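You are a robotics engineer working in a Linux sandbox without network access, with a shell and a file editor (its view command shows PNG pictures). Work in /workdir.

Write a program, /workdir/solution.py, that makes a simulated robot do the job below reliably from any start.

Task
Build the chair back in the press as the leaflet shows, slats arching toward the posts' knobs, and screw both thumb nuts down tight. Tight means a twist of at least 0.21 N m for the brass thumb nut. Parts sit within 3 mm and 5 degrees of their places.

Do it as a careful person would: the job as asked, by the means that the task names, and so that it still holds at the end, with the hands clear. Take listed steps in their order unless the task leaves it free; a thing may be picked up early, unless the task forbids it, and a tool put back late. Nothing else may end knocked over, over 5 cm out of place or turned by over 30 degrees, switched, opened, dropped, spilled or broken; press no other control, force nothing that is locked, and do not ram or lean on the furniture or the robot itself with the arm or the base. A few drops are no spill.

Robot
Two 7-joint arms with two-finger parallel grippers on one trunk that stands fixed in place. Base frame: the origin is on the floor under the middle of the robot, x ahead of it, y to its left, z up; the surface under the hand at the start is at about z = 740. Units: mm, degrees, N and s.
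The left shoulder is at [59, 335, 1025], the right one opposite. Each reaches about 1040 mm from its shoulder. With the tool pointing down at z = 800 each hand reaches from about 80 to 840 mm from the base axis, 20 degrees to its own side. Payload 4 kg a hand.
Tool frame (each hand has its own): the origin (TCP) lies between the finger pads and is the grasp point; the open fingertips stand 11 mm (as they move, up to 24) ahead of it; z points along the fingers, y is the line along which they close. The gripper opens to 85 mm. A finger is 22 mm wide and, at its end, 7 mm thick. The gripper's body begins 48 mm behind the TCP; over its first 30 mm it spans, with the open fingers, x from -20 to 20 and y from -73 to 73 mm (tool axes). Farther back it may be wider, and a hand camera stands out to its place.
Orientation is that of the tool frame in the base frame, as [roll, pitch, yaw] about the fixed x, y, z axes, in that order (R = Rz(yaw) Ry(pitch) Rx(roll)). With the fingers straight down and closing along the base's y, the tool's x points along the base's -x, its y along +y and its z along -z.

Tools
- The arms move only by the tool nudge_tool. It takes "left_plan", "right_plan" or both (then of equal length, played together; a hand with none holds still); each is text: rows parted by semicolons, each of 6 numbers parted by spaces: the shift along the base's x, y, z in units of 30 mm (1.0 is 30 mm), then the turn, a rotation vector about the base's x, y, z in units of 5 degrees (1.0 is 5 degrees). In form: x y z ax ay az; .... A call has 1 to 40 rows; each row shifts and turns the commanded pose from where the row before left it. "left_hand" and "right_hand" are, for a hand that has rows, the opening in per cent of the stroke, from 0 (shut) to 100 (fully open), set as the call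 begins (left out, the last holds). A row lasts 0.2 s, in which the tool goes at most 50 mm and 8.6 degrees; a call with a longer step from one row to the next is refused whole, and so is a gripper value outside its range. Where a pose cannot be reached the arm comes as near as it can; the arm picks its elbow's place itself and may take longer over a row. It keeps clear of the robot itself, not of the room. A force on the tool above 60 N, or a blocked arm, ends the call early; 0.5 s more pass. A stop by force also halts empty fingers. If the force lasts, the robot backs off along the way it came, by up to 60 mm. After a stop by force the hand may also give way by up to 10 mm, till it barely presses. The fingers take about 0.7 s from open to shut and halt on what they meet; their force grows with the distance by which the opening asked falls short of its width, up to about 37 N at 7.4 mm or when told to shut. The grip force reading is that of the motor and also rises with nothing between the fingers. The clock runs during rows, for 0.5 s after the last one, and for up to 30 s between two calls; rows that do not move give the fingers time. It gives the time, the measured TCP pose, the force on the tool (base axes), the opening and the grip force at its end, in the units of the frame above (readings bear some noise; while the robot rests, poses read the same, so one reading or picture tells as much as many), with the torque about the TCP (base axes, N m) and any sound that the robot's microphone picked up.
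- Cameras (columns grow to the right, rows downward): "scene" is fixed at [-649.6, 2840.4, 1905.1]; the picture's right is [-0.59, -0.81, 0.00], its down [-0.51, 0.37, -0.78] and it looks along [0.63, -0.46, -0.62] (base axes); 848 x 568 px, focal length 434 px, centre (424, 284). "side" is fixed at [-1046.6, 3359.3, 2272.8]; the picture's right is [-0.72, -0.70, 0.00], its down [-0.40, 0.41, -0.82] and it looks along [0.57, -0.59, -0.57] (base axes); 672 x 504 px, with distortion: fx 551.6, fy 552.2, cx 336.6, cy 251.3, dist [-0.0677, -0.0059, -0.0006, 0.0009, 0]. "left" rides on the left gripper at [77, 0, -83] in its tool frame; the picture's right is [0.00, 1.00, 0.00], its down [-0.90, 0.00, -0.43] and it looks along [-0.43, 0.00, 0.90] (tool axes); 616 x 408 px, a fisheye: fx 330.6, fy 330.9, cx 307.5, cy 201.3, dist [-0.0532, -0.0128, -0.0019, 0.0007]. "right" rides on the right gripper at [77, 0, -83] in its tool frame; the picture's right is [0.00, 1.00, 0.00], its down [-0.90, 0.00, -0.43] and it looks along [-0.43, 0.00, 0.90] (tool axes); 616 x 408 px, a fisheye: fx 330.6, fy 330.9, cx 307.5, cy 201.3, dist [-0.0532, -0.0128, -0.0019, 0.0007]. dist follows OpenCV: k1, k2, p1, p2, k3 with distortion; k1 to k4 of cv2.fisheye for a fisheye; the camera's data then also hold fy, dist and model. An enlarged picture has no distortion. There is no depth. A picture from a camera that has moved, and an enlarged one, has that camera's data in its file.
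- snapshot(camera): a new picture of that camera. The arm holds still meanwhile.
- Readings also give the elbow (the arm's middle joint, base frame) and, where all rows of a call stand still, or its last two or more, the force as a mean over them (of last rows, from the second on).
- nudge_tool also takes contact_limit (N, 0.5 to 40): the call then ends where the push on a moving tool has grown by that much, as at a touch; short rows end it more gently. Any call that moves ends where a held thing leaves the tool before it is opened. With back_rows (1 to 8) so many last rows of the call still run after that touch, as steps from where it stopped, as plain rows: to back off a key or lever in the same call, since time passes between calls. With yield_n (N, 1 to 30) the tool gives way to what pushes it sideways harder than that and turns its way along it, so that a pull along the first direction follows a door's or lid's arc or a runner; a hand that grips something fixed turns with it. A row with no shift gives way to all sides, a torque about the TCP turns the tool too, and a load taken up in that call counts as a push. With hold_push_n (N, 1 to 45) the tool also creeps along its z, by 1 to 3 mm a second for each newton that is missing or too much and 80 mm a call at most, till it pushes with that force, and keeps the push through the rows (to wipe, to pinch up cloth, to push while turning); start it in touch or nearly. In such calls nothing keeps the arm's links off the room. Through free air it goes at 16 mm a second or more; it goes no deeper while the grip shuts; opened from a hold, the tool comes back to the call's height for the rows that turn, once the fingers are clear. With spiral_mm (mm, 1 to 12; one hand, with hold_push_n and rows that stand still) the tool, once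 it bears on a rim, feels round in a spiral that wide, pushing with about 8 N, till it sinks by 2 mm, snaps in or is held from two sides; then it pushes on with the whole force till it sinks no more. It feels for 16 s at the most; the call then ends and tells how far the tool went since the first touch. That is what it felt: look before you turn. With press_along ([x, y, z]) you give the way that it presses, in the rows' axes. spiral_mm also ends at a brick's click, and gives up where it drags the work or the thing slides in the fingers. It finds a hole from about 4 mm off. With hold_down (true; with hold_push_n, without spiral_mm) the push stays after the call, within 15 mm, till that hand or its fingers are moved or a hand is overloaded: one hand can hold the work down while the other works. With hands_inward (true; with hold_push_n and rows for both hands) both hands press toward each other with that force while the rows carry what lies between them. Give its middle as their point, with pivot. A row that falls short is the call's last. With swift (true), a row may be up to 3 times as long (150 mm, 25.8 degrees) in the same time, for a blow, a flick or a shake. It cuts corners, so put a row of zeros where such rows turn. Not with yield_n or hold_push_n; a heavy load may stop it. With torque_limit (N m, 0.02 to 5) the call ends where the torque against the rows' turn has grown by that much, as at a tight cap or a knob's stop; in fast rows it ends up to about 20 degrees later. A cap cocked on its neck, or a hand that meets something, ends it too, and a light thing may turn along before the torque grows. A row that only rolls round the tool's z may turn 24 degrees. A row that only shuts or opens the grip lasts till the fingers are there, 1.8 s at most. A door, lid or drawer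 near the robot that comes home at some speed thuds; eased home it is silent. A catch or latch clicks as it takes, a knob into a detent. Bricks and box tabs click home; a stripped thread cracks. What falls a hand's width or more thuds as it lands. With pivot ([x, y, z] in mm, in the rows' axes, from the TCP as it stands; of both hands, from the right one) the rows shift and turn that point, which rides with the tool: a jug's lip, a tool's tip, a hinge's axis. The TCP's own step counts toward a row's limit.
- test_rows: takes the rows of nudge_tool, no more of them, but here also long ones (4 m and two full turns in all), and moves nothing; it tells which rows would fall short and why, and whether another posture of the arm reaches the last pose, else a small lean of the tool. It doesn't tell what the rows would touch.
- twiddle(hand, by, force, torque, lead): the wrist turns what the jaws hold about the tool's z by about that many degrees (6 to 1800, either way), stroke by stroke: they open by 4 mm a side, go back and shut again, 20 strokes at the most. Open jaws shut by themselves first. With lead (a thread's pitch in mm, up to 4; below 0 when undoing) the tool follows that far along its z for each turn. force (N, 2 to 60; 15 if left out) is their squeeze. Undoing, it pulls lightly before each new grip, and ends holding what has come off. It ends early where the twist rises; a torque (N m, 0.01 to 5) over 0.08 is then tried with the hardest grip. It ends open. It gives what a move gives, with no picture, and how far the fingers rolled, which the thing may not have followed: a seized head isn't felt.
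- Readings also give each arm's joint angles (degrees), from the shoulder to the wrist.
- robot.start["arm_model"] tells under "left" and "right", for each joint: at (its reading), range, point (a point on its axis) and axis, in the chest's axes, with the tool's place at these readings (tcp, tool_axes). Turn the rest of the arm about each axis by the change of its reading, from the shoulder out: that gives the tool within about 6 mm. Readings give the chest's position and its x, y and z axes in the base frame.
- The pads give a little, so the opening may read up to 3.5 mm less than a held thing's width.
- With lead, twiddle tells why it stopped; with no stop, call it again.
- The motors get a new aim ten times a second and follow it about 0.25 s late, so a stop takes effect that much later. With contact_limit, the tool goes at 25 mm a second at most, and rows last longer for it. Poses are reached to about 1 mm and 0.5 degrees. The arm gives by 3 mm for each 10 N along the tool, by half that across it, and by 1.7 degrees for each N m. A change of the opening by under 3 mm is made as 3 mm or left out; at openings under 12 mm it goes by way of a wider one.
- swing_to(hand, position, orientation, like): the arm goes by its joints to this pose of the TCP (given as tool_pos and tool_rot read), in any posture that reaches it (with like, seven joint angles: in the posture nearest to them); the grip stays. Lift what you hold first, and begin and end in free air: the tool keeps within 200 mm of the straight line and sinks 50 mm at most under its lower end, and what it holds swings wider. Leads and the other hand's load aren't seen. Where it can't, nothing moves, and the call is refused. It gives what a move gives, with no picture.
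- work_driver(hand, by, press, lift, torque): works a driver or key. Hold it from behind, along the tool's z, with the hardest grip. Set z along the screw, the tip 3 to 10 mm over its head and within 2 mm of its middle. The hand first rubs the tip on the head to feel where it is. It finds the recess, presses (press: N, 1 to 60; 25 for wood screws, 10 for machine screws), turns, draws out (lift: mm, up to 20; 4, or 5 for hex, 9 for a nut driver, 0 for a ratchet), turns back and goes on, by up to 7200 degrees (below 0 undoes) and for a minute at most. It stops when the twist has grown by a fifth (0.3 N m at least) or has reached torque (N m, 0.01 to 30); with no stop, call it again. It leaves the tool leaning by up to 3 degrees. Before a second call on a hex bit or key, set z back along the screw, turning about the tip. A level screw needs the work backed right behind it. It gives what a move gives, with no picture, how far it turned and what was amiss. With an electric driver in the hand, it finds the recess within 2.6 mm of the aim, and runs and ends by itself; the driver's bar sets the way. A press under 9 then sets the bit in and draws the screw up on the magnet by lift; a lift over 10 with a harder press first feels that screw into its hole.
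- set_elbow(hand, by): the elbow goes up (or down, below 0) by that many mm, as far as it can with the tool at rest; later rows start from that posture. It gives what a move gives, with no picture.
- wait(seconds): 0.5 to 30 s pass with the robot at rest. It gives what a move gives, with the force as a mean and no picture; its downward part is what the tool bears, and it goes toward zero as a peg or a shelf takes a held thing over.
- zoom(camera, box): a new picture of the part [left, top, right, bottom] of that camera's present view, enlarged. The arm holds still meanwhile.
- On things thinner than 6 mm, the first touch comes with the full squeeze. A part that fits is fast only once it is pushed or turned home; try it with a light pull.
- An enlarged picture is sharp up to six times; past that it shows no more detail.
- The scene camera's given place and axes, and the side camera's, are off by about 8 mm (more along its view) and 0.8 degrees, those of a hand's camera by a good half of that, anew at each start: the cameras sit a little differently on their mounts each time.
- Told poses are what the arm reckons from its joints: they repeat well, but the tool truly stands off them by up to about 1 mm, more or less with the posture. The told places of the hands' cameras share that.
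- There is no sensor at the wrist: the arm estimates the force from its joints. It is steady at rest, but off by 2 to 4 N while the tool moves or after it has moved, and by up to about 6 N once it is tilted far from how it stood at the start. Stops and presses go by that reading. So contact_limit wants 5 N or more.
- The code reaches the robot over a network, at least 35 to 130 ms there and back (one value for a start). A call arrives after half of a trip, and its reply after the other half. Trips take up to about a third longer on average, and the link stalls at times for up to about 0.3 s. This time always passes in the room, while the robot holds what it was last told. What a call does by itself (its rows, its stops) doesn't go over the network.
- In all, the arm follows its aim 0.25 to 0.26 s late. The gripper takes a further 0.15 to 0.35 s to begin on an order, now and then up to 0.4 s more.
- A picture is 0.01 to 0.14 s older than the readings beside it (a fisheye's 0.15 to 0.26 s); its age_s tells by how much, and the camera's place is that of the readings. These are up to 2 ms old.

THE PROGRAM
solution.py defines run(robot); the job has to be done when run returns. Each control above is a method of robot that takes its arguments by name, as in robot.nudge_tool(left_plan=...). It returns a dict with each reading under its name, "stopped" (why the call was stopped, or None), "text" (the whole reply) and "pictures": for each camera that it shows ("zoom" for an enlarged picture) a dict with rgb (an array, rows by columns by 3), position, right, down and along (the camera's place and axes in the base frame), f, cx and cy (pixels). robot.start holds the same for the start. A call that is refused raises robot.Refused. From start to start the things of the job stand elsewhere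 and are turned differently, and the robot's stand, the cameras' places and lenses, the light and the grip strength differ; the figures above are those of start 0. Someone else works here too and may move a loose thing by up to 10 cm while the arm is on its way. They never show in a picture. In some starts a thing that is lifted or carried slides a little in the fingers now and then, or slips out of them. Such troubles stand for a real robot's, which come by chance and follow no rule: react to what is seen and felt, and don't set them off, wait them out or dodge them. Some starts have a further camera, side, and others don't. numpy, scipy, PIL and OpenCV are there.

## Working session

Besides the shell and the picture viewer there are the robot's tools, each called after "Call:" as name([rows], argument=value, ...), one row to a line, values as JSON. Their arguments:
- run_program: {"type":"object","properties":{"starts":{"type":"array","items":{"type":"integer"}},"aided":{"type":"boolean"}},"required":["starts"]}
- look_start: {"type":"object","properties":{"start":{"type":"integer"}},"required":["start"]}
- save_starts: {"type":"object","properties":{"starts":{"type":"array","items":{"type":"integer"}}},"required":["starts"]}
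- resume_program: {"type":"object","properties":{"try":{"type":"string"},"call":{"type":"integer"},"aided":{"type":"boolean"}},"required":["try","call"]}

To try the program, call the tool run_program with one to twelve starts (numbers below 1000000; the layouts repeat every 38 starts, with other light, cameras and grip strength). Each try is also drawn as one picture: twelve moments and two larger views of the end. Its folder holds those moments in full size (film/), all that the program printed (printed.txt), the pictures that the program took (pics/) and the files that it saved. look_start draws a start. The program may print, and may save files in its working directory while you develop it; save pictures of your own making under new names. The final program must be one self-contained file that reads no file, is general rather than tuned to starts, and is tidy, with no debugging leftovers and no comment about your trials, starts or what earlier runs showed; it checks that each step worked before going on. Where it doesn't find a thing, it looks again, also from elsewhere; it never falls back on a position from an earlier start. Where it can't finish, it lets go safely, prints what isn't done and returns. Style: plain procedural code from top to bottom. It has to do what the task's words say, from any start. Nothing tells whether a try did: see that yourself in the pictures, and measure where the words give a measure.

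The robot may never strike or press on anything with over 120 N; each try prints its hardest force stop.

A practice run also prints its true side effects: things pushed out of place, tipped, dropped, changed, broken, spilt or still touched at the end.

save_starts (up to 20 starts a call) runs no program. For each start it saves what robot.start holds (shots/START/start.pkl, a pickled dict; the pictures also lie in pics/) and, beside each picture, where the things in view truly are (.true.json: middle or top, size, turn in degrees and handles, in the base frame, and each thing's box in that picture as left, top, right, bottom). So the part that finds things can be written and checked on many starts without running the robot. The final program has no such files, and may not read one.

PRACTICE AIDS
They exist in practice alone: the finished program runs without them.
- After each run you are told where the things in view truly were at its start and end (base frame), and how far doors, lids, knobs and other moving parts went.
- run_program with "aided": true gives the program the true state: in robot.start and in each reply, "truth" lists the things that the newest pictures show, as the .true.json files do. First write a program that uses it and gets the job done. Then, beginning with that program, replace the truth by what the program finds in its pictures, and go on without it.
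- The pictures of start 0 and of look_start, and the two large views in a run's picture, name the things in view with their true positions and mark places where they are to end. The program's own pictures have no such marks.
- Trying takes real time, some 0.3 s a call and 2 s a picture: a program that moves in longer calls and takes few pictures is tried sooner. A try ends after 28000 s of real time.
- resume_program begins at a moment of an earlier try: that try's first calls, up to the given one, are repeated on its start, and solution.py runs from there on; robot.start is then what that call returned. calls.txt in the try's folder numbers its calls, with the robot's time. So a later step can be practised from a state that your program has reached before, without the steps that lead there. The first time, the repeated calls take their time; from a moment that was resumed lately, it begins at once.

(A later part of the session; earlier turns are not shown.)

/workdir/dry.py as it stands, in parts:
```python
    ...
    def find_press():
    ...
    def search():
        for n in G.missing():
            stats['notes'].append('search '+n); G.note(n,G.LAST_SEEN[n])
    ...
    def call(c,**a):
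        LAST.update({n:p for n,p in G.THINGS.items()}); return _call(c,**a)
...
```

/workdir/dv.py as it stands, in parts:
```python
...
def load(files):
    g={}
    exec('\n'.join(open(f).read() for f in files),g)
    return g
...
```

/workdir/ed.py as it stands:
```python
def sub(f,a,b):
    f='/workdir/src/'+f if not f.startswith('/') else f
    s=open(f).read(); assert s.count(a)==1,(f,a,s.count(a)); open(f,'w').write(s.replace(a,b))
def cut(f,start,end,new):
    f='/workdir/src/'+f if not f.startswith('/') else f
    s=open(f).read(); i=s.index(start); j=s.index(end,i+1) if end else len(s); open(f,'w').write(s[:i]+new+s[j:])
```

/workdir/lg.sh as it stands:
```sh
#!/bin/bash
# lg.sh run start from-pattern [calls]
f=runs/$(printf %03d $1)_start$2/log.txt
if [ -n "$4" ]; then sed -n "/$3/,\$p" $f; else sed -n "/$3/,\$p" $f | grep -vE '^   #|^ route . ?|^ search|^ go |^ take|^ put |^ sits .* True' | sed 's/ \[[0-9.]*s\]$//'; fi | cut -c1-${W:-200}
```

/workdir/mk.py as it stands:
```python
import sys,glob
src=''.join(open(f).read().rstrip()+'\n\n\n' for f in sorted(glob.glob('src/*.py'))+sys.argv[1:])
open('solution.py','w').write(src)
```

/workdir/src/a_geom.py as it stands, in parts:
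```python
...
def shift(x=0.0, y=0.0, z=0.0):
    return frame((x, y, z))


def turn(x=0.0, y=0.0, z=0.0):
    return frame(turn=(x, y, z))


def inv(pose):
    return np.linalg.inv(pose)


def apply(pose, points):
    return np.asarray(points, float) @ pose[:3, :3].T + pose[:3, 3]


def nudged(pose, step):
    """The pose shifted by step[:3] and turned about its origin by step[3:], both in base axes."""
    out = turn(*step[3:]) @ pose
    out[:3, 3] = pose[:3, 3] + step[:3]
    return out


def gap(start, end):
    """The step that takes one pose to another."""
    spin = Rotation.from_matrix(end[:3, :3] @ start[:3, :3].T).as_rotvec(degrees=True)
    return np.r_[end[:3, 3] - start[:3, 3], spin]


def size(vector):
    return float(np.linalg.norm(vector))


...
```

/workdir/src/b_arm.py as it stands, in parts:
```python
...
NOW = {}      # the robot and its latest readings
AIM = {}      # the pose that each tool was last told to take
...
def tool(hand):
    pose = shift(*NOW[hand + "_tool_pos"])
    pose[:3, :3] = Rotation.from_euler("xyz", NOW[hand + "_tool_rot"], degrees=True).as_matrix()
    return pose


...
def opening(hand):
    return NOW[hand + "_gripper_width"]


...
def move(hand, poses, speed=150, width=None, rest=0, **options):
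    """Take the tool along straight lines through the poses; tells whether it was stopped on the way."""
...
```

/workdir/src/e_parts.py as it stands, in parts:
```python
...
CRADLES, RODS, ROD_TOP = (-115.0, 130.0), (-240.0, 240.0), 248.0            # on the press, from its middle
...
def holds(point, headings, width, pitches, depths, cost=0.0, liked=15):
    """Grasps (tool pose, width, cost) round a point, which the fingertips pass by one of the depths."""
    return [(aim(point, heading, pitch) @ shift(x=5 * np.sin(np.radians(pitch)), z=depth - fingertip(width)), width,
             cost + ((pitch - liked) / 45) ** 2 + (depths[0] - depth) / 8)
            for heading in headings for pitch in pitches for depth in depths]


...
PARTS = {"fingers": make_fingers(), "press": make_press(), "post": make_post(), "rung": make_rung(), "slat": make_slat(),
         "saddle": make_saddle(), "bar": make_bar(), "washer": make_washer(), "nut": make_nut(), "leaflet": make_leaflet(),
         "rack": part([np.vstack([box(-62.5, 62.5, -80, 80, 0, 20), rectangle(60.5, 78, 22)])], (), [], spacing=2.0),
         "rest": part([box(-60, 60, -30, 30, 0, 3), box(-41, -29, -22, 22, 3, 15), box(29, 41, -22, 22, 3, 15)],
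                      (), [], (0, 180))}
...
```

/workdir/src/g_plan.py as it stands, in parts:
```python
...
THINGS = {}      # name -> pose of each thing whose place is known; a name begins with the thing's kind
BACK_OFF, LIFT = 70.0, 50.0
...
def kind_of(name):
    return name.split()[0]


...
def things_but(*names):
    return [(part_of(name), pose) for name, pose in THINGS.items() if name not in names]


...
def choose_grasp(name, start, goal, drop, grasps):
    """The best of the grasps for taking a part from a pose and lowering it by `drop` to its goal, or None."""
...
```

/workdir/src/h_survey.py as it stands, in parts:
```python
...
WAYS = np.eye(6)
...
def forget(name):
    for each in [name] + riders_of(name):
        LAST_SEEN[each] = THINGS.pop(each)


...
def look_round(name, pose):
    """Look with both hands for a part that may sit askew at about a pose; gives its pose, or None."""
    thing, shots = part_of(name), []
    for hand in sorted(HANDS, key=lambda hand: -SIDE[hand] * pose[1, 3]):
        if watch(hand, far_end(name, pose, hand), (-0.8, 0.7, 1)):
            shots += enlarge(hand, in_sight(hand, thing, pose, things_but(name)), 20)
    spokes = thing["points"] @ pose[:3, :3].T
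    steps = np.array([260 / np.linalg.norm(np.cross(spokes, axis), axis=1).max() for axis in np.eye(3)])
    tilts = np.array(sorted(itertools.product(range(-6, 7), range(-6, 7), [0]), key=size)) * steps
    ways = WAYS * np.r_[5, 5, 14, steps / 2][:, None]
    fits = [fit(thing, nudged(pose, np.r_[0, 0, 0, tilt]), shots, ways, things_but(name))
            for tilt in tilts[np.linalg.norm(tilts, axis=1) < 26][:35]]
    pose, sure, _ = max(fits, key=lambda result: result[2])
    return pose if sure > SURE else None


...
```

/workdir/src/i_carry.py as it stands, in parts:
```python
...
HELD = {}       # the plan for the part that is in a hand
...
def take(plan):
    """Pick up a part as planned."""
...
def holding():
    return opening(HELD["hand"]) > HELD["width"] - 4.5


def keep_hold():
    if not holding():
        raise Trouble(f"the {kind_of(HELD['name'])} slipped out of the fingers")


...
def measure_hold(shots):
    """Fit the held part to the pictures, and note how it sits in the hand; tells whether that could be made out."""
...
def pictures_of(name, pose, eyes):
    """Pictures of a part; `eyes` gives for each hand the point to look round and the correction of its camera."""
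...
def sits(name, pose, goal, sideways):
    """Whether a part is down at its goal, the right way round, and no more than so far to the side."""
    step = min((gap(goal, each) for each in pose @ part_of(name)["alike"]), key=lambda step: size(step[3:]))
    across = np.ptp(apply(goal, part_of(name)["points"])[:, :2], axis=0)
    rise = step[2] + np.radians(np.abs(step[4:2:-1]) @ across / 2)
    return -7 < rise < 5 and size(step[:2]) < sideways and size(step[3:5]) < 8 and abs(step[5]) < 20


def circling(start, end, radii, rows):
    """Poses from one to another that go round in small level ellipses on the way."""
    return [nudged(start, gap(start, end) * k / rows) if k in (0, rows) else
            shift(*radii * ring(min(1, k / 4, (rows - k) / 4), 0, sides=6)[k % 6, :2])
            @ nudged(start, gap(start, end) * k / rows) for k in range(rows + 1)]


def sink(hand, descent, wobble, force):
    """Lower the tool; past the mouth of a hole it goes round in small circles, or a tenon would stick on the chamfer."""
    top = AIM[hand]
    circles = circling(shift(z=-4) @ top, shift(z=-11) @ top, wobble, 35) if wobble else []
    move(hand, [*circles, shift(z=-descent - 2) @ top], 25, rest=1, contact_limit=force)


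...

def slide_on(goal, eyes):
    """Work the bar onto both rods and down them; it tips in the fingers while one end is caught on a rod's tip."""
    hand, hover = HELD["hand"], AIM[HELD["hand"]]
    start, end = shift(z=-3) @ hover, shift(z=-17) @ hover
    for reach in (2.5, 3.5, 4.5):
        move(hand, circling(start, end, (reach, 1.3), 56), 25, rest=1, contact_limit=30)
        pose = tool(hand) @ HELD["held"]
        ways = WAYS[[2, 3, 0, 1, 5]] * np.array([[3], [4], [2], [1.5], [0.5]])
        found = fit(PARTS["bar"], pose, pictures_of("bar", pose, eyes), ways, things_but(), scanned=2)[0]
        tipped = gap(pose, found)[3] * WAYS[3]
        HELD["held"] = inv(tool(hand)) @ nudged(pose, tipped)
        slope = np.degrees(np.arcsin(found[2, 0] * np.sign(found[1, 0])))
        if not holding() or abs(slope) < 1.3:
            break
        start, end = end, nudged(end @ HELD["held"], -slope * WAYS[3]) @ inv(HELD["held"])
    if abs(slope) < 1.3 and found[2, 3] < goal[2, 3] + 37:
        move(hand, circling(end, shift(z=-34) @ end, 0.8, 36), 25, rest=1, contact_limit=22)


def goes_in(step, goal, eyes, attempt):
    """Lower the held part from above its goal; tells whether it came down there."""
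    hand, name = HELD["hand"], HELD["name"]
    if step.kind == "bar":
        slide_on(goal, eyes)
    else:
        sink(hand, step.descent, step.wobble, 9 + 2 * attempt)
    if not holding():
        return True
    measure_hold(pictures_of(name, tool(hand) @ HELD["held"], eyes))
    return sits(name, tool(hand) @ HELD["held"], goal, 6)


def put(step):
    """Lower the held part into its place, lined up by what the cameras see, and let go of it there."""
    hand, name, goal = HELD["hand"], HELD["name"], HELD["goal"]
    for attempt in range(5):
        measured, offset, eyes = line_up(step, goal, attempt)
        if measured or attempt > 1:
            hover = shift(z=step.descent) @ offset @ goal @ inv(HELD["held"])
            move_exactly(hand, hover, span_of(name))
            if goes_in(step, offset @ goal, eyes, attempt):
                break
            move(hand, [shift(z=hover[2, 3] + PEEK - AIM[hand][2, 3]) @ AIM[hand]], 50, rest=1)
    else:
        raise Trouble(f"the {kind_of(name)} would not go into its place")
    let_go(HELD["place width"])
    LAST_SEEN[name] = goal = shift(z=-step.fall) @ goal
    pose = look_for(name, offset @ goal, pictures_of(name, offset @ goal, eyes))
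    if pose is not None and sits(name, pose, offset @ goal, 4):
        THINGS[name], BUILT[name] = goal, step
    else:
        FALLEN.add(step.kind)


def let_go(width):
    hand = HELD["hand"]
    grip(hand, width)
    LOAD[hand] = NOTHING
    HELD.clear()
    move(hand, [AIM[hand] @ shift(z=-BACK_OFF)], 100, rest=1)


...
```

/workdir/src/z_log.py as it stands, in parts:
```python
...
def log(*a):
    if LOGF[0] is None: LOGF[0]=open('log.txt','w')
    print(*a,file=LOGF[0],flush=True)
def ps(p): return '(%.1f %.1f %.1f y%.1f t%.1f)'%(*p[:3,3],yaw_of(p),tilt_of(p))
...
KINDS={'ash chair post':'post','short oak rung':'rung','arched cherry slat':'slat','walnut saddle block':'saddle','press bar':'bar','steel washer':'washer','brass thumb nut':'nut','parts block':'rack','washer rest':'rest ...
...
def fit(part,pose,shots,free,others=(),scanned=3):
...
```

```bash
cd /workdir && cat > /tmp/e.py <<'EOF'
import sys; sys.path.insert(0,'/workdir')
from ed import *
cut('i_carry.py','def slide_on(','def put(step)','''def slide_on(goal, eyes):
    """Work the bar onto both rods and down them; tells whether it got there, or else brings it up again.

    While one end is caught on a rod's tip the bar tips in the fingers; it is then levelled and tried anew."""
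    hand, ways = HELD["hand"], WAYS[[2, 3, 0, 1, 5]] * np.array([[3], [4], [2], [1.5], [0.5]])
    level = shift(z=-3) @ AIM[hand] @ HELD["held"]
    for reach in (2.5, 3.5, 4.5):
        for depth, radii, rows, force in ((15, (reach, 1.3), 56, 30), (37, 0.8, 36, 22)):
            move(hand, circling(AIM[hand], shift(z=-depth) @ AIM[hand], radii, rows), 25, rest=2, contact_limit=force)
            pose = tool(hand) @ HELD["held"]
            found = fit(PARTS["bar"], pose, pictures_of("bar", pose, eyes), ways, things_but(), scanned=2)[0]
            HELD["held"] = inv(tool(hand)) @ nudged(pose, gap(pose, found) * (0, 0, 1, 1, 0, 0))
            rise = apply(found, [(x, 0, 0) for x in RODS])[:, 2].max() - goal[2, 3]
            if not holding() or rise < 14:
                return True
            if rise > 39:
                break
        move(hand, circling(AIM[hand], level @ inv(HELD["held"]), 0.8, 36), 25, rest=1)
    return False


def goes_in(step, goal, eyes, attempt):
    """Lower the held part from above its goal; tells whether it came down there."""
    hand, name = HELD["hand"], HELD["name"]
    if step.kind == "bar":
        return slide_on(goal, eyes)
    sink(hand, step.descent, step.wobble, 9 + 2 * attempt)
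    if not holding():
        return True
    measure_hold(pictures_of(name, tool(hand) @ HELD["held"], eyes))
    return sits(name, tool(hand) @ HELD["held"], goal, 6)


''')
sub('h_survey.py','ways = WAYS * np.r_[5, 5, 14, steps / 2][:, None]','ways = WAYS * np.r_[9, 9, 14, steps / 2][:, None]')
EOF
python3 /tmp/e.py && python3 mk.py && (timeout 280 python3 dry.py 4 18 23 > /tmp/d1.txt 2>&1 & timeout 280 python3 dry.py 15 7 11 20 > /tmp/d2.txt 2>&1; wait; cat /tmp/d1.txt /tmp/d2.txt)
```

```text
4 px753 py-43 OK cpu 57 clock 950 sw 113 short 0 por7 rul2 rul1 rul1 sll8 sll6 sll5 por6 sar8 sar2 bar8 war4 war2 nul4 l30/30/90 nur2 r45/30/90 {'drag saddle 1': 2, 'search saddle 1': 2}
18 px755 py-93 OK cpu 48 clock 919 sw 104 short 0 por6 rul2 rul1 rul1 slr5 slr6 sll5 por8 sar7 sar3 bar8 war5 war1 nur3 l30/30/90 nur2 r30/30/90 
23 px745 py-100 OK cpu 45 clock 912 sw 103 short 0 por5 rul2 rul1 rul1 sll15 slr7 slr6 por6 sar4 sar3 bar9 war4 war1 nur3 l30/30/90 nur2 r30/30/90 
15 px753 py-38 OK cpu 45 clock 934 sw 114 short 0 por9 rul2 rul1 rul1 sll9 sll7 sll6 por7 sar8 sar4 bar8 war5 war2 nur4 l30/30/90 nur15 r45/30/90 
7 px748 py7 OK cpu 41 clock 908 sw 109 short 0 pol6 rul2 rul1 rul1 sll6 sll4 sll4 por7 sal5 sar3 bar9 war5 war2 nul2 l30/30/90 nur1 r30/60/90 
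11 px754 py8 OK cpu 43 clock 898 sw 92 short 0 pol7 rul2 rul1 rul1 sll6 sll5 sll4 por7 sal3 sar3 bal10 wal7 war2 nul2 l30/30/90 nur2 r30/60/90 
20 px749 py9 OK cpu 47 clock 913 sw 102 short 0 pol7 rul1 rul1 rul1 sll6 sll5 sll4 por7 sar10 sar6 bal8 wal7 war1 nul4 l30/30/90 nur2 r30/60/90 
```

```bash
cd /workdir && for d in runs/0[23]*; do [ -f $d/log.txt ] && { n=$(grep -c "" $d/log.txt); s=$(grep -E "!! (take|put|set_down|build) raised" $d/log.txt | grep -v "build raised" | sed -E "s/.*Trouble\(.(.*).\)/\1/" | sed 's/ out of the fingers//; s/the //' | uniq | head -5 | tr '\n' ';'); h=$(grep -E "^ hunt" $d/log.txt | head -3| sed -E 's/ \[.*//' | tr '\n' ';'); e=$(tail -1 $d/log.txt); echo "$(basename $d) $e | $s | $h"; }; done | grep -E "^03[0-8]" | cut -c1-260
```

```text
030_start0 === end clock 1026 real 842 |  | 
030_start11 === end clock 615 real 510 | stopped (left hand): held thing left the tool; the commanded pose is now the measured one; | 
030_start5 === end clock 1267 real 1055 |  | 
030_start8 === end clock 1172 real 968 | post does not sit right;  !! take raised Lost(array([ 758.54, -498.58,  752.  ]), 'could not get hold of saddle');  !! take raised Lost(array([ 791.66, -503.79,  796.98]), 'saddle lies where it cannot be gripped'); | 
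031_start41 === end clock 1202 real 1024 |  | 
031_start42 === end clock 225 real 245 | cannot make out how rung sits in the hand;stopped (left hand): held thing left the tool; the commanded pose is now the measured one; | 
031_start44 === end clock 1279 real 1140 | stopped (right hand): held thing left the tool; the commanded pose is now the measured one;cannot make out how bar sits in the hand; | 
031_start45 === end clock 289 real 301 | slat would not go into its place;  !! take raised Lost(array([728.93, 370.08, 818.29]), 'slat is not where it was'); | 
031_start47 === end clock 1425 real 1333 | post would not go into its place;  !! take raised Lost(array([574.87, -28.  , 750.  ]), 'could not get hold of bar');  !! take raised Lost(array([555.48, -46.62, 792.22]), 'bar lies where it cannot be gripped'); | 
031_start48 === end clock 1276 real 1163 | stopped (left hand): force on the tool passed its limit at 60 N (the readings are from after the stop); the commanded pose is now the measured one; | 
031_start50 === end clock 496 real 474 | stopped (right hand): held thing left the tool; the commanded pose is now the measured one;saddle would not go into its place; | 
031_start51 === end clock 1116 real 985 |  | 
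031_start52 === end clock 385 real 392 | slat would not go into its place;  !! take raised Lost(array([507.59, 356.97, 818.35]), 'slat is not where it was'); | 
031_start54 === end clock 1026 real 894 |  | 
031_start56 === end clock 1269 real 1163 |  | 
031_start58 === end clock 529 real 517 |   !! take raised Lost(array([ 789.15, -361.65,  797.59]), 'saddle lies where it cannot be gripped');  !! take raised Lost(array([ 623.37, -353.75,  796.22]), 'saddle lies where it cannot be gripped');  !! take raised Lo
032_start52 === end clock 436 real 324 |  | 
033_start52 === end clock 437 real 245 | done; | 
034_start47 === end clock 557 real 688 | done; | 
035_start56 === end clock 589 real 752 | done; | 
036_start60 === end clock 1278 real 1856 | could not get hold of nut; | 
036_start61 === end clock 1376 real 1957 |  |  hunt (750.8 -236.2 851.7 y-89.7 t0.1);
036_start62 === end clock 1147 real 1732 |  | 
036_start63 === end clock 1332 real 1904 |  | 
036_start64 === end clock 1301 real 1936 | post is not where it was;cannot reach there for saddle; |  hunt (701.7 138.1 933.8 y-90.1 t0.6);
036_start65 === end clock 1798 real 2538 | saddle would not go into its place;cannot reach there for saddle;bar slipped;found no free way for saddle; |  hunt (702.9 88.3 932.4 y-90.4 t3.8); hunt (726.5 -30.8 758.6 y-89.8 t2.2); hunt (531.8 -169.8 752.0 y-76.3 
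036_start66 === end clock 1255 real 1863 | cannot reach there for saddle; |  hunt (703.0 137.9 931.6 y-89.9 t1.1);
036_start67 === end clock 1350 real 1946 | nut is not where it was; |  hunt (650.2 -393.4 747.5 y-78.8 t0.0);
036_start68 === end clock 1296 real 1838 | bar is not where it was; | 
036_start69 === end clock 1160 real 1683 |  | 
036_start70 === end clock 1290 real 1904 |  | 
036_start71 === end clock 906 real 1419 | could not get hold of saddle;stopped (right hand): held thing left the tool; the commanded pose is now the measured one; |  hunt (702.2 13.1 851.6 y-45.2 t0.4); hunt (531.5 -154.4 750.0 y84.6 t0.0); hunt (729.9 -99.8 7
037_start65   fit42 run  l sure 0.83 ev 42 moved [0.1 0.3 0.5 0.  0.  0. ] -> (334.7 171.7 1196.7 y179.9 t179.9)  [0.0s] |  | 
037_start66   fit42 run  l sure 0.79 ev 40 moved [0.1 0.3 0.5 0.  0.  0. ] -> (425.1 175.8 1116.2 y180.0 t179.9)  [0.0s] |  | 
038_start11 === end clock 1288 real 1981 |  | 
038_start42 === end clock 3638 real 6376 |  | 
038_start44 === end clock 1178 real 1836 |  |  hunt (652.5 90.8 932.9 y89.5 t1.4);
038_start47 === end clock 1223 real 1878 |  | 
038_start50 === end clock 1226 real 1945 |  | 
038_start65 === end clock 785 real 1357 |  |  hunt (548.3 -38.5 750.0 y88.3 t0.0); hunt (615.8 -100.3 754.0 y-53.0 t90.0); hunt (615.6 -100.8 754.0 y-52.6 t90.0);
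038_start71 === end clock 1306 real 2093 |  | 
038_start72 === end clock 1247 real 1907 | post slipped; |  hunt (521.9 -6.7 753.4 y-89.6 t179.0);
038_start73 === end clock 1606 real 2327 | bar is not where it was;nut slipped; |  hunt (443.7 -17.3 754.0 y99.4 t0.0); hunt (478.2 -294.3 746.8 y-79.5 t1.5);
038_start74 === end clock 1182 real 1822 | could not get hold of nut; | 
038_start75 === end clock 4206 real 6299 | bar slipped; |  hunt (744.6 16.0 943.9 y-79.9 t5.0);
038_start8 === end clock 1197 real 1821 |  | 
```

```bash
cd /workdir && cat > x5.py <<'EOF'
# ---- dev: leaning grasps
def truth_of(kind,near):
    call('snapshot',camera=HELD['hand'] if HELD else 'left')
    c=[(size(np.array(t['centre'])-near),t['centre'],t['yaw'],t['tilt']) for t in NOW['truth'] if KINDS.get(t['name'])==kind]
    return min(c)[1:] if c else None
def build():
    find_press(); search()
    for name,w in (('post 0',28),('bar',30)):
        for lean,pitch,depth in ((15,25,-1.5),(15,25,2),(22,0,-1),(10,45,-2),(22,20,-3)):
            if name=='bar': depth-=0.5
            pose=THINGS[name]
            x=-12 if w==28 else 0
            grasps=[(side@shift(x)@turn(x=s*lean)@g,w+2,c) for side in (np.eye(4),turn(x=180)) for s in (1,-1) for g,_,c in holds((0,0,0),(0,180),w+2,(pitch,),(depth,))]
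            plan=choose_grasp(name,pose,pose,LIFT,grasps)
            if not plan: log('TRIAL none',name,lean,pitch); continue
            try:
                take(plan); hand=plan['hand']
                a=truth_of(kind_of(name),tool(hand)[:3,3]); w1=opening(hand)
                move(hand,[shift(z=40)@AIM[hand],AIM[hand],shift(z=40)@AIM[hand],AIM[hand]],150); call('wait',seconds=20)
                b=truth_of(kind_of(name),tool(hand)[:3,3])
                log('TRIAL',name,lean,pitch,depth,ps(pose),a,w1,b,opening(hand))
                keep_hold()
                sink(hand,LIFT-2,0,8); THINGS[name]=pose; let_go(plan['pick width']+4)
            except Trouble as e:
                log('TRIAL failed',name,lean,pitch,depth,e)
                if HELD: let_go(50)
                search()
    raise SystemExit
EOF
python3 mk.py x5.py
```

```text
(no output)
```

Call:
run_program(starts=[1], aided=true)

```text
start 1: the program ran to its end; ended at 398 s after 225 calls; force stops 0; side effects: none; picture: runs/040_start1/film.png
truly, at the start (base frame, mm): ash chair post middle [561.0, -47.0, 754.0], turned -90.0 degrees; ash chair post middle [624.0, -101.0, 754.0], turned -91.0 degrees; short oak rung middle [617.0, 385.0, 818.0], turned -105.0 degrees; short oak rung middle [670.0, 371.0, 818.0], turned -105.0 degrees; short oak rung middle [723.0, 356.0, 818.0], turned -105.0 degrees; arched cherry slat middle [598.0, 316.0, 818.0], turned -105.0 degrees; arched cherry slat middle [651.0, 301.0, 818.0], turned -105.0 degrees; arched cherry slat middle [705.0, 287.0, 818.0], turned -105.0 degrees; walnut saddle block middle [542.0, -288.0, 752.0], turned -94.0 degrees; walnut saddle block middle [527.0, -366.0, 752.0], turned -126.0 degrees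; press bar middle [691.0, -89.0, 750.0], turned -91.0 degrees; steel washer middle [785.0, -344.0, 756.0], turned -103.0 degrees; steel washer middle [769.0, -412.0, 756.0], turned -103.0 degrees; brass thumb nut middle [633.0, -411.0, 747.0], turned -8.0 degrees; brass thumb nut middle [503.0, -145.0, 747.0], turned -143.0 degrees
truly, at the end (base frame, mm): ash chair post middle [556.0, -48.0, 754.0], turned -88.0 degrees; ash chair post middle [624.0, -101.0, 754.0], turned -91.0 degrees; short oak rung middle [617.0, 385.0, 818.0], turned -105.0 degrees; short oak rung middle [670.0, 371.0, 818.0], turned -105.0 degrees; short oak rung middle [723.0, 356.0, 818.0], turned -105.0 degrees; arched cherry slat middle [598.0, 316.0, 818.0], turned -105.0 degrees; arched cherry slat middle [651.0, 301.0, 818.0], turned -105.0 degrees; arched cherry slat middle [705.0, 287.0, 818.0], turned -105.0 degrees; walnut saddle block middle [542.0, -288.0, 752.0], turned -94.0 degrees; walnut saddle block middle [527.0, -366.0, 752.0], turned -126.0 degrees; press bar middle [701.0, -89.0, 750.0], turned -91.0 degrees; steel washer middle [785.0, -344.0, 756.0], turned -103.0 degrees; steel washer middle [769.0, -412.0, 756.0], turned -103.0 degrees; brass thumb nut middle [633.0, -411.0, 747.0], turned -8.0 degrees; brass thumb nut middle [503.0, -145.0, 747.0], turned -143.0 degrees; parts block middle [662.0, 339.0, 751.0], turned -105.0 degrees
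```

```bash
cd /workdir; grep -E "TRIAL|Trace|Error" runs/040_start1/log.txt | cut -c1-250; grep -E "choose_grasp" runs/040_start1/log.txt | cut -c1-200
```

```text
TRIAL post 0 15 25 -1.5 (560.5 -47.5 754.0 y-90.0 t0.0) ([561.0, -46.0, 802.0], -89.0, 7) 28.8 ([561.0, -46.0, 802.0], -89.0, 8) 28.8
TRIAL post 0 15 25 2 (560.5 -47.5 754.0 y-90.0 t0.0) ([560.0, -46.0, 801.0], -88.0, 9) 28.8 ([560.0, -46.0, 802.0], -88.0, 9) 28.8
TRIAL post 0 22 0 -1 (560.5 -47.5 754.0 y-90.0 t0.0) ([556.0, -47.0, 803.0], -88.0, 1) 29.6 ([556.0, -47.0, 803.0], -88.0, 1) 29.6
TRIAL post 0 10 45 -2 (560.5 -47.5 754.0 y-90.0 t0.0) ([557.0, -47.0, 803.0], -88.0, 4) 28.8 ([557.0, -48.0, 803.0], -88.0, 4) 28.8
TRIAL failed post 0 22 20 -3 the post is not where it was
TRIAL bar 15 25 -2.0 (689.5 -87.4 750.0 y89.5 t0.0) ([690.0, -89.0, 799.0], -90.0, 3) 31.2 ([690.0, -89.0, 799.0], -90.0, 3) 31.2
TRIAL none bar 15 25
TRIAL failed bar 22 0 -1.5 the bar slipped out of the fingers
TRIAL bar 10 45 -2.5 (698.7 -91.3 750.0 y-90.0 t0.0) ([698.0, -89.0, 798.0], -91.0, 6) 30.4 ([699.0, -89.0, 798.0], -91.0, 6) 30.4
TRIAL failed bar 22 20 -3.5 the bar slipped out of the fingers
 choose_grasp post 0 left cost 1.4 w30/46/46 pick (566.7 -26.8 777.0 y-83.1 t28.9) place (566.7 -26.8 777.0 y-83.1 t28.9) [0.3s]
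 choose_grasp post 0 left cost 0.6 w30/46/46 pick (565.8 -28.2 773.9 y-83.1 t28.9) place (565.8 -28.2 773.9 y-83.1 t28.9) [0.3s]
 choose_grasp post 0 left cost 1.1 w30/46/46 pick (551.3 -35.5 776.9 y-90.0 t22.0) place (551.3 -35.5 776.9 y-90.0 t22.0) [0.2s]
 choose_grasp post 0 left cost 2.1 w30/46/46 pick (564.1 -19.8 774.4 y-80.1 t45.9) place (564.1 -19.8 774.4 y-80.1 t45.9) [0.2s]
 choose_grasp post 0 right cost 2.5 w30/46/46 pick (570.2 -43.1 777.8 y82.3 t29.4) place (570.2 -43.1 777.8 y82.3 t29.4) [0.3s]
 choose_grasp bar right cost 1.6 w32/48/48 pick (683.2 -96.3 773.2 y96.4 t28.9) place (683.2 -96.3 773.2 y96.4 t28.9) [0.5s]
 choose_grasp bar none [0.0s]
 choose_grasp bar right cost 4.9 w32/38/38 pick (680.1 -87.4 773.2 y89.5 t22.0) place (680.1 -87.4 773.2 y89.5 t22.0) [0.2s]
 choose_grasp bar left cost 2.9 w32/48/48 pick (695.1 -75.4 770.6 y-99.9 t45.9) place (695.1 -75.4 770.6 y-99.9 t45.9) [0.6s]
 choose_grasp bar left cost 1.1 w32/48/48 pick (689.0 -83.6 774.1 y-97.8 t29.4) place (689.0 -83.6 774.1 y-97.8 t29.4) [0.6s]
```

```bash
cd /workdir && python3 - <<'EOF'
import pickle,glob
f=sorted(glob.glob('runs/040_start1/shot*.pkl'))[-1]
s=pickle.load(open(f,'rb'))
for t in s['truth'][:4]: print(t)
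EOF
ls runs/040_start1/pics | wc -l; grep -n "snapshot" runs/040_start1/calls.txt | tail -20 | cut -c1-80; ls runs/040_start1/pics | tail -30 | tr '\n' ' '
```

```text
{'name': 'ash chair post', 'centre': [561.0, -47.0, 754.0], 'size': [414.0, 28.0, 28.0], 'yaw': -90.0, 'tilt': 0, 'foot_top_z': [740.0, 768.0]}
{'name': 'ash chair post', 'centre': [624.0, -101.0, 754.0], 'size': [414.0, 28.0, 28.0], 'yaw': -91.0, 'tilt': 180, 'foot_top_z': [740.0, 768.0]}
{'name': 'short oak rung', 'centre': [617.0, 385.0, 818.0], 'size': [13.0, 13.0, 138.0], 'yaw': -105.0, 'tilt': 0, 'foot_top_z': [749.0, 887.0]}
{'name': 'short oak rung', 'centre': [670.0, 371.0, 818.0], 'size': [13.0, 13.0, 138.0], 'yaw': -105.0, 'tilt': 0, 'foot_top_z': [749.0, 887.0]}
166
31:31 25.9 s snapshot
54:54 48.2 s snapshot
57:57 71.2 s snapshot
71:71 88.5 s snapshot
74:74 111.5 s snapshot
89:89 132.2 s snapshot
92:92 155.3 s snapshot
109:109 179.0 s snapshot
112:112 202.0 s snapshot
128:128 232.4 s snapshot
144:144 252.7 s snapshot
147:147 275.7 s snapshot
169:169 304.9 s snapshot
186:186 327.0 s snapshot
189:189 350.0 s snapshot
209:209 377.7 s snapshot
213:213 383.5 s snapshot
217:217 387.5 s snapshot
221:221 392.1 s snapshot
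224:224 396.9 s snapshot
205_zoom.json 205_zoom.png 206_zoom.json 206_zoom.png 213_left.json 213_left.png 218_left.json 218_left.png 226_zoom.json 226_zoom.png 227_zoom.json 227_zoom.png 228_zoom.json 228_zoom.png 239_right.json 239_right.png 243_left.json 243_left.png 244_zoom.json 244_zoom.png 247_right.json 247_right.png 248_zoom.json 248_zoom.png 252_right.json 252_right.png 255_right.json 255_right.png 256_zoom.json 256_zoom.png 
```

```bash
cd /workdir && cat > x5.py <<'EOF'
# ---- dev: leaning grasps
def truth_of(kind,near):
    call('snapshot',camera=HELD['hand'] if HELD else 'left')
    c=[(size(np.array(t['centre'])-near),t['centre'],t['yaw'],t['tilt'],np.ptp(t['foot_top_z'])) for t in NOW['truth'] if KINDS.get(t['name'])==kind]
    return min(c)[1:] if c else None
def build():
    find_press(); search()
    for name,w,combos in (('bar',30,((15,45,-2),(15,55,-3),(18,35,-2),(12,55,-1),(15,35,-1),(18,45,-3.5),(18,25,-1))),
                          ('post 0',28,((26,0,-1),(22,10,-1),(22,0,2),(26,10,0),(20,20,-1),(15,25,-1.5)))):
        for lean,pitch,depth in combos:
            pose=THINGS[name]
            x=-9 if w==28 else 0
            grasps=[(side@shift(x)@turn(x=s*lean)@g,w+2,c) for side in (np.eye(4),turn(x=180)) for s in (1,-1) for g,_,c in holds((0,0,0),(0,180),w+2,(pitch,),(depth,))]
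            plan=choose_grasp(name,pose,pose,LIFT,grasps)
            if not plan: log('TRIAL none',name,lean,pitch); continue
            try:
                take(plan); hand=plan['hand']
                a=truth_of(kind_of(name),tool(hand)[:3,3]); w1=opening(hand)
                move(hand,[shift(z=40)@AIM[hand],AIM[hand],shift(z=40)@AIM[hand],AIM[hand]],200)
                b=truth_of(kind_of(name),tool(hand)[:3,3])
                log('TRIAL',name,lean,pitch,depth,ps(pose),a,w1,b,opening(hand))
                keep_hold()
                sink(hand,LIFT-2,0,8); THINGS[name]=pose; let_go(plan['pick width']+4)
            except Trouble as e:
                log('TRIAL failed',name,lean,pitch,depth,e)
                if HELD: let_go(50)
            if name in THINGS: forget(name)
            search()
    raise SystemExit
EOF
python3 mk.py x5.py; grep -n "=== 0 built" runs/040_start1/log.txt | head
```

```text
34:=== 0 built, at call 20 clock 15 real 19 missing ['rack', 'bar', 'post 0', 'post 1', 'rest', 'saddle 0', 'saddle 1', 'nut 0', 'nut 1']
170:=== 0 built, at call 124 clock 227 real 180 missing ['post 0']
226:=== 0 built, at call 165 clock 300 real 237 missing ['bar']
278:=== 0 built, at call 206 clock 374 real 310 missing ['bar']
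```

Call:
run_program(starts=[1], aided=true)

```text
start 1: the program ran to its end; ended at 257 s after 213 calls; force stops 0; side effects: none; picture: runs/041_start1/film.png
truly, at the start (base frame, mm): ash chair post middle [561.0, -47.0, 754.0], turned -90.0 degrees; ash chair post middle [624.0, -101.0, 754.0], turned -91.0 degrees; short oak rung middle [617.0, 385.0, 818.0], turned -105.0 degrees; short oak rung middle [670.0, 371.0, 818.0], turned -105.0 degrees; short oak rung middle [723.0, 356.0, 818.0], turned -105.0 degrees; arched cherry slat middle [598.0, 316.0, 818.0], turned -105.0 degrees; arched cherry slat middle [651.0, 301.0, 818.0], turned -105.0 degrees; arched cherry slat middle [705.0, 287.0, 818.0], turned -105.0 degrees; walnut saddle block middle [542.0, -288.0, 752.0], turned -94.0 degrees; walnut saddle block middle [527.0, -366.0, 752.0], turned -126.0 degrees; press bar middle [691.0, -89.0, 750.0], turned -91.0 degrees; steel washer middle [785.0, -344.0, 756.0], turned -103.0 degrees; steel washer middle [769.0, -412.0, 756.0], turned -103.0 degrees; brass thumb nut middle [633.0, -411.0, 747.0], turned -8.0 degrees; brass thumb nut middle [503.0, -145.0, 747.0], turned -143.0 degrees
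truly, at the end (base frame, mm): ash chair post middle [561.0, -48.0, 754.0], turned -93.0 degrees; ash chair post middle [624.0, -101.0, 754.0], turned -91.0 degrees; short oak rung middle [617.0, 385.0, 818.0], turned -105.0 degrees; short oak rung middle [670.0, 371.0, 818.0], turned -105.0 degrees; short oak rung middle [723.0, 356.0, 818.0], turned -105.0 degrees; arched cherry slat middle [598.0, 316.0, 818.0], turned -105.0 degrees; arched cherry slat middle [651.0, 301.0, 818.0], turned -105.0 degrees; arched cherry slat middle [705.0, 287.0, 818.0], turned -105.0 degrees; walnut saddle block middle [542.0, -288.0, 752.0], turned -94.0 degrees; walnut saddle block middle [527.0, -366.0, 752.0], turned -126.0 degrees; press bar middle [690.0, -88.0, 750.0], turned -91.0 degrees; steel washer middle [785.0, -344.0, 756.0], turned -103.0 degrees; steel washer middle [769.0, -412.0, 756.0], turned -103.0 degrees; brass thumb nut middle [633.0, -411.0, 747.0], turned -8.0 degrees; brass thumb nut middle [503.0, -145.0, 747.0], turned -143.0 degrees; parts block middle [662.0, 339.0, 751.0], turned -105.0 degrees
```

```bash
cd /workdir; grep -E "TRIAL|Trace|Error" runs/041_start1/log.txt | cut -c1-250
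```

```text
TRIAL none bar 15 45
TRIAL bar 15 55 -3 (690.7 -86.9 750.0 y89.4 t0.0) ([691.0, -89.0, 798.0], -90.0, 7, np.float64(25.0)) 30.8 ([691.0, -89.0, 796.0], -90.0, 7, np.float64(27.0)) 30.8
TRIAL none bar 18 35
TRIAL bar 12 55 -1 (690.5 -86.2 750.0 y89.7 t0.0) ([690.0, -88.0, 798.0], -91.0, 9, np.float64(25.0)) 30.4 ([691.0, -87.0, 801.0], -91.0, 8, np.float64(26.0)) 30.4
TRIAL none bar 15 35
TRIAL none bar 18 45
TRIAL none bar 18 25
TRIAL failed post 0 26 0 -1 the post slipped out of the fingers
TRIAL post 0 22 10 -1 (560.3 -51.0 754.0 y-90.1 t0.0) ([562.0, -47.0, 803.0], -91.0, 6, np.float64(31.0)) 29.6 ([562.0, -47.0, 803.0], -91.0, 6, np.float64(32.0)) 29.6
TRIAL failed post 0 22 0 2 the post is not where it was
TRIAL failed post 0 26 10 0 the post is not where it was
TRIAL post 0 20 20 -1 (563.6 -53.4 754.0 y-91.5 t0.0) ([563.0, -48.0, 802.0], -92.0, 6, np.float64(32.0)) 29.1 ([563.0, -48.0, 802.0], -93.0, 9, np.float64(37.0)) 28.8
TRIAL failed post 0 15 25 -1.5 the post is not where it was
```

```bash
cd /workdir && cp -r src src_bak3 && W=220 ./lg.sh 38 73 '=== 0 built' | head -60
```

```text
=== 0 built, at call 20 clock 15 real 46 missing ['rack', 'bar', 'post 0', 'post 1', 'rest', 'saddle 0', 'saddle 1', 'nut 0', 'nut 1']
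 look_at left True cost 0.1
 spot rack 0.67(598 394 -89) 0.44(660 204 -2)
  fit13 recognise rack l sure 0.59 ev 404 moved [0.2 1.2 0.  0.  0.  1.3] -> (598.3 396.0 740.0 y-88.7 t0.0) 
  fit14 recognise rack l sure 0.17 ev -152 moved [-2.6  6.   0.   0.   0.   1.3] -> (595.6 400.8 740.0 y91.3 t0.0) 
 spot bar 0.50(618 284 87) 0.48(610 52 89)
  fit15 recognise bar l sure 0.32 ev 5 moved [-3.1 -0.1  0.   0.   0.   1.3] -> (615.1 284.7 750.0 y88.3 t0.0) 
 spot post 0.58(610 122 88) 0.51(610 194 88) 0.50(610 167 88)
  fit16 recognise post 0 l sure 0.38 ev 6 moved [-2.5 -0.3  0.   0.   0.  -0.4] -> (608.5 139.0 754.0 y88.3 t180.0) 
  fit17 recognise post 0 l sure 0.35 ev -2 moved [-2.7 -0.3  0.  -0.   0.  -0.4] -> (607.5 105.0 754.0 y-91.7 t180.0) 
  fit18 recognise post 0 l sure 0.15 ev -5 moved [-0.4 -1.6  0.   0.  -0.  -0.4] -> (610.6 210.2 754.0 y88.3 t180.0) 
  fit19 recognise post 0 l sure 0.12 ev -15 moved [-0.6 -2.3  0.   0.   0.  -0.4] -> (609.6 175.5 754.0 y-91.7 t180.0) 
  fit20 recognise post 0 l sure 0.11 ev -4 moved [-1.1 -0.1  0.   0.   0.  -0.4] -> (609.9 184.2 754.0 y88.3 t180.0) 
  fit21 recognise post 0 l sure 0.08 ev -17 moved [-1.4 -0.9  0.  -0.  -0.  -0.4] -> (608.9 149.4 754.0 y-91.7 t180.0) 
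 look_at right True cost 0.4
 spot bar 0.87(607 49 88) 0.63(609 77 89)
  fit22 recognise bar r sure 0.57 ev 71 moved [0.9 1.1 0.  0.  0.  0.2] -> (608.2 51.0 750.0 y88.2 t0.0) true bar d[-1.8 -1.   0. ] y-92.0 t0
 spot post 0.75(542 -15 88) 0.55(609 124 -89) 0.55(604 -22 -89)
  fit23 recognise post 0 r sure 0.41 ev 44 moved [-1.7 -1.4  0.  -0.   0.   1.1] -> (541.0 0.6 754.0 y89.9 t180.0) true post d[-1.  32.6  0. ] y-90.0 t180
  fit24 recognise post 0 r sure 0.46 ev 54 moved [-0.9 -1.9  0.   0.  -0.   1.2] -> (541.0 -33.9 754.0 y-90.1 t180.0) true post d[-1.  -1.9  0. ] y-90.0 t180
 look_at right True cost 0.2
 spot post 0.53(826 -160 -89) 0.49(824 -205 -89)
 look_at right True cost 0.5
 spot post 0.57(674 -70 -89) 0.57(604 -20 -89)
 look_at left True cost 0.8
 spot post 0.57(542 -15 -89) 0.56(605 -22 -89)
 look_at left True cost 0.1
 spot post 0.57(675 92 -89) 0.56(605 124 88)
 look_at left True cost 0.1
 spot post 0.50(610 269 -89) 0.48(610 124 -89)
 spot rest 0.56(690 222 -89) 0.51(723 222 -89)
 spot saddle 0.59(418 127 9) 0.58(613 287 0) 0.55(685 267 -89)
 spot nut 0.56(520 554 -89) 0.52(413 172 -89) 0.48(620 302 -89)
  fit25 recognise nut 0 l sure 0.18 ev -11 moved [ 4.6 -1.9  0.   0.   0.  -4. ] -> (525.3 552.9 747.5 y-94.0 t0.0) 
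  fit26 recognise nut 0 l sure 0.32 ev 5 moved [ 3.  -0.1  0.   0.   0.   4.4] -> (416.2 172.2 747.5 y-85.6 t0.0) 
 look_at right True cost 0.3
 spot post 0.57(609 124 -89) 0.57(542 -15 -89)
 spot rest 0.56(692 222 -89) 0.53(609 -327 -70)
 spot saddle 0.73(417 -395 29) 0.65(747 -320 -40) 0.57(354 -377 -89)
  fit27 recognise saddle 0 r sure 0.59 ev 48 moved [ 3.7 -1.2  0.   0.   0.   1. ] -> (421.1 -396.3 752.0 y31.0 t0.0) true saddle d[ 0.1 -0.3  0. ] y-149.0 t0
  fit28 recognise saddle 1 r sure 0.71 ev 55 moved [0.7 3.2 0.  0.  0.  2.7] -> (748.0 -316.8 752.0 y-37.3 t0.0) true saddle d[0.  0.2 0. ] y-37.0 t0
 spot nut 0.48(612 302 -89) 0.47(674 -250 -89) 0.46(597 -200 -89)
 look_at right True cost 4.0
 spot post 0.51(826 -205 -89) 0.49(826 -157 -89)
 spot rest 0.54(689 -202 -89) 0.52(716 -202 -89)
 spot nut 0.66(481 -300 -89) 0.62(499 -387 -89) 0.47(671 -247 -89)
  fit29 recognise nut 0 r sure 0.68 ev 55 moved [1.3 0.8 0.  0.  0.  8.3] -> (483.3 -299.5 747.5 y-81.7 t0.0) true nut d[-0.7  1.5  0.5] y-109.0 t0
  fit30 recognise nut 1 r sure 0.65 ev 50 moved [ 0.4 -0.5  0.   0.   0.  -6.1] -> (499.8 -388.3 747.5 y-96.1 t0.0) true nut d[-1.2  0.7  0.5] y46.0 t0
 look_at right True cost 0.1
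 spot post 0.56(604 -20 -89) 0.56(541 -12 -89)
 spot rest 0.56(716 -202 -89) 0.56(689 -202 -89)
 look_at left True cost 0.6
 spot post 0.57(607 -20 86) 0.56(610 127 -89)
 spot rest 0.56(717 -202 -89) 0.55(690 -202 -89)
 look_at left True cost 0.1
 spot post 0.57(610 127 -89) 0.56(675 92 -89)
 spot rest 0.53(690 222 -89) 0.52(717 222 -89)
 look_at left True cost 0.2
 spot post 0.49(618 272 87) 0.46(618 204 87)
 spot rest 0.55(725 222 -89) 0.54(690 222 -89)
```

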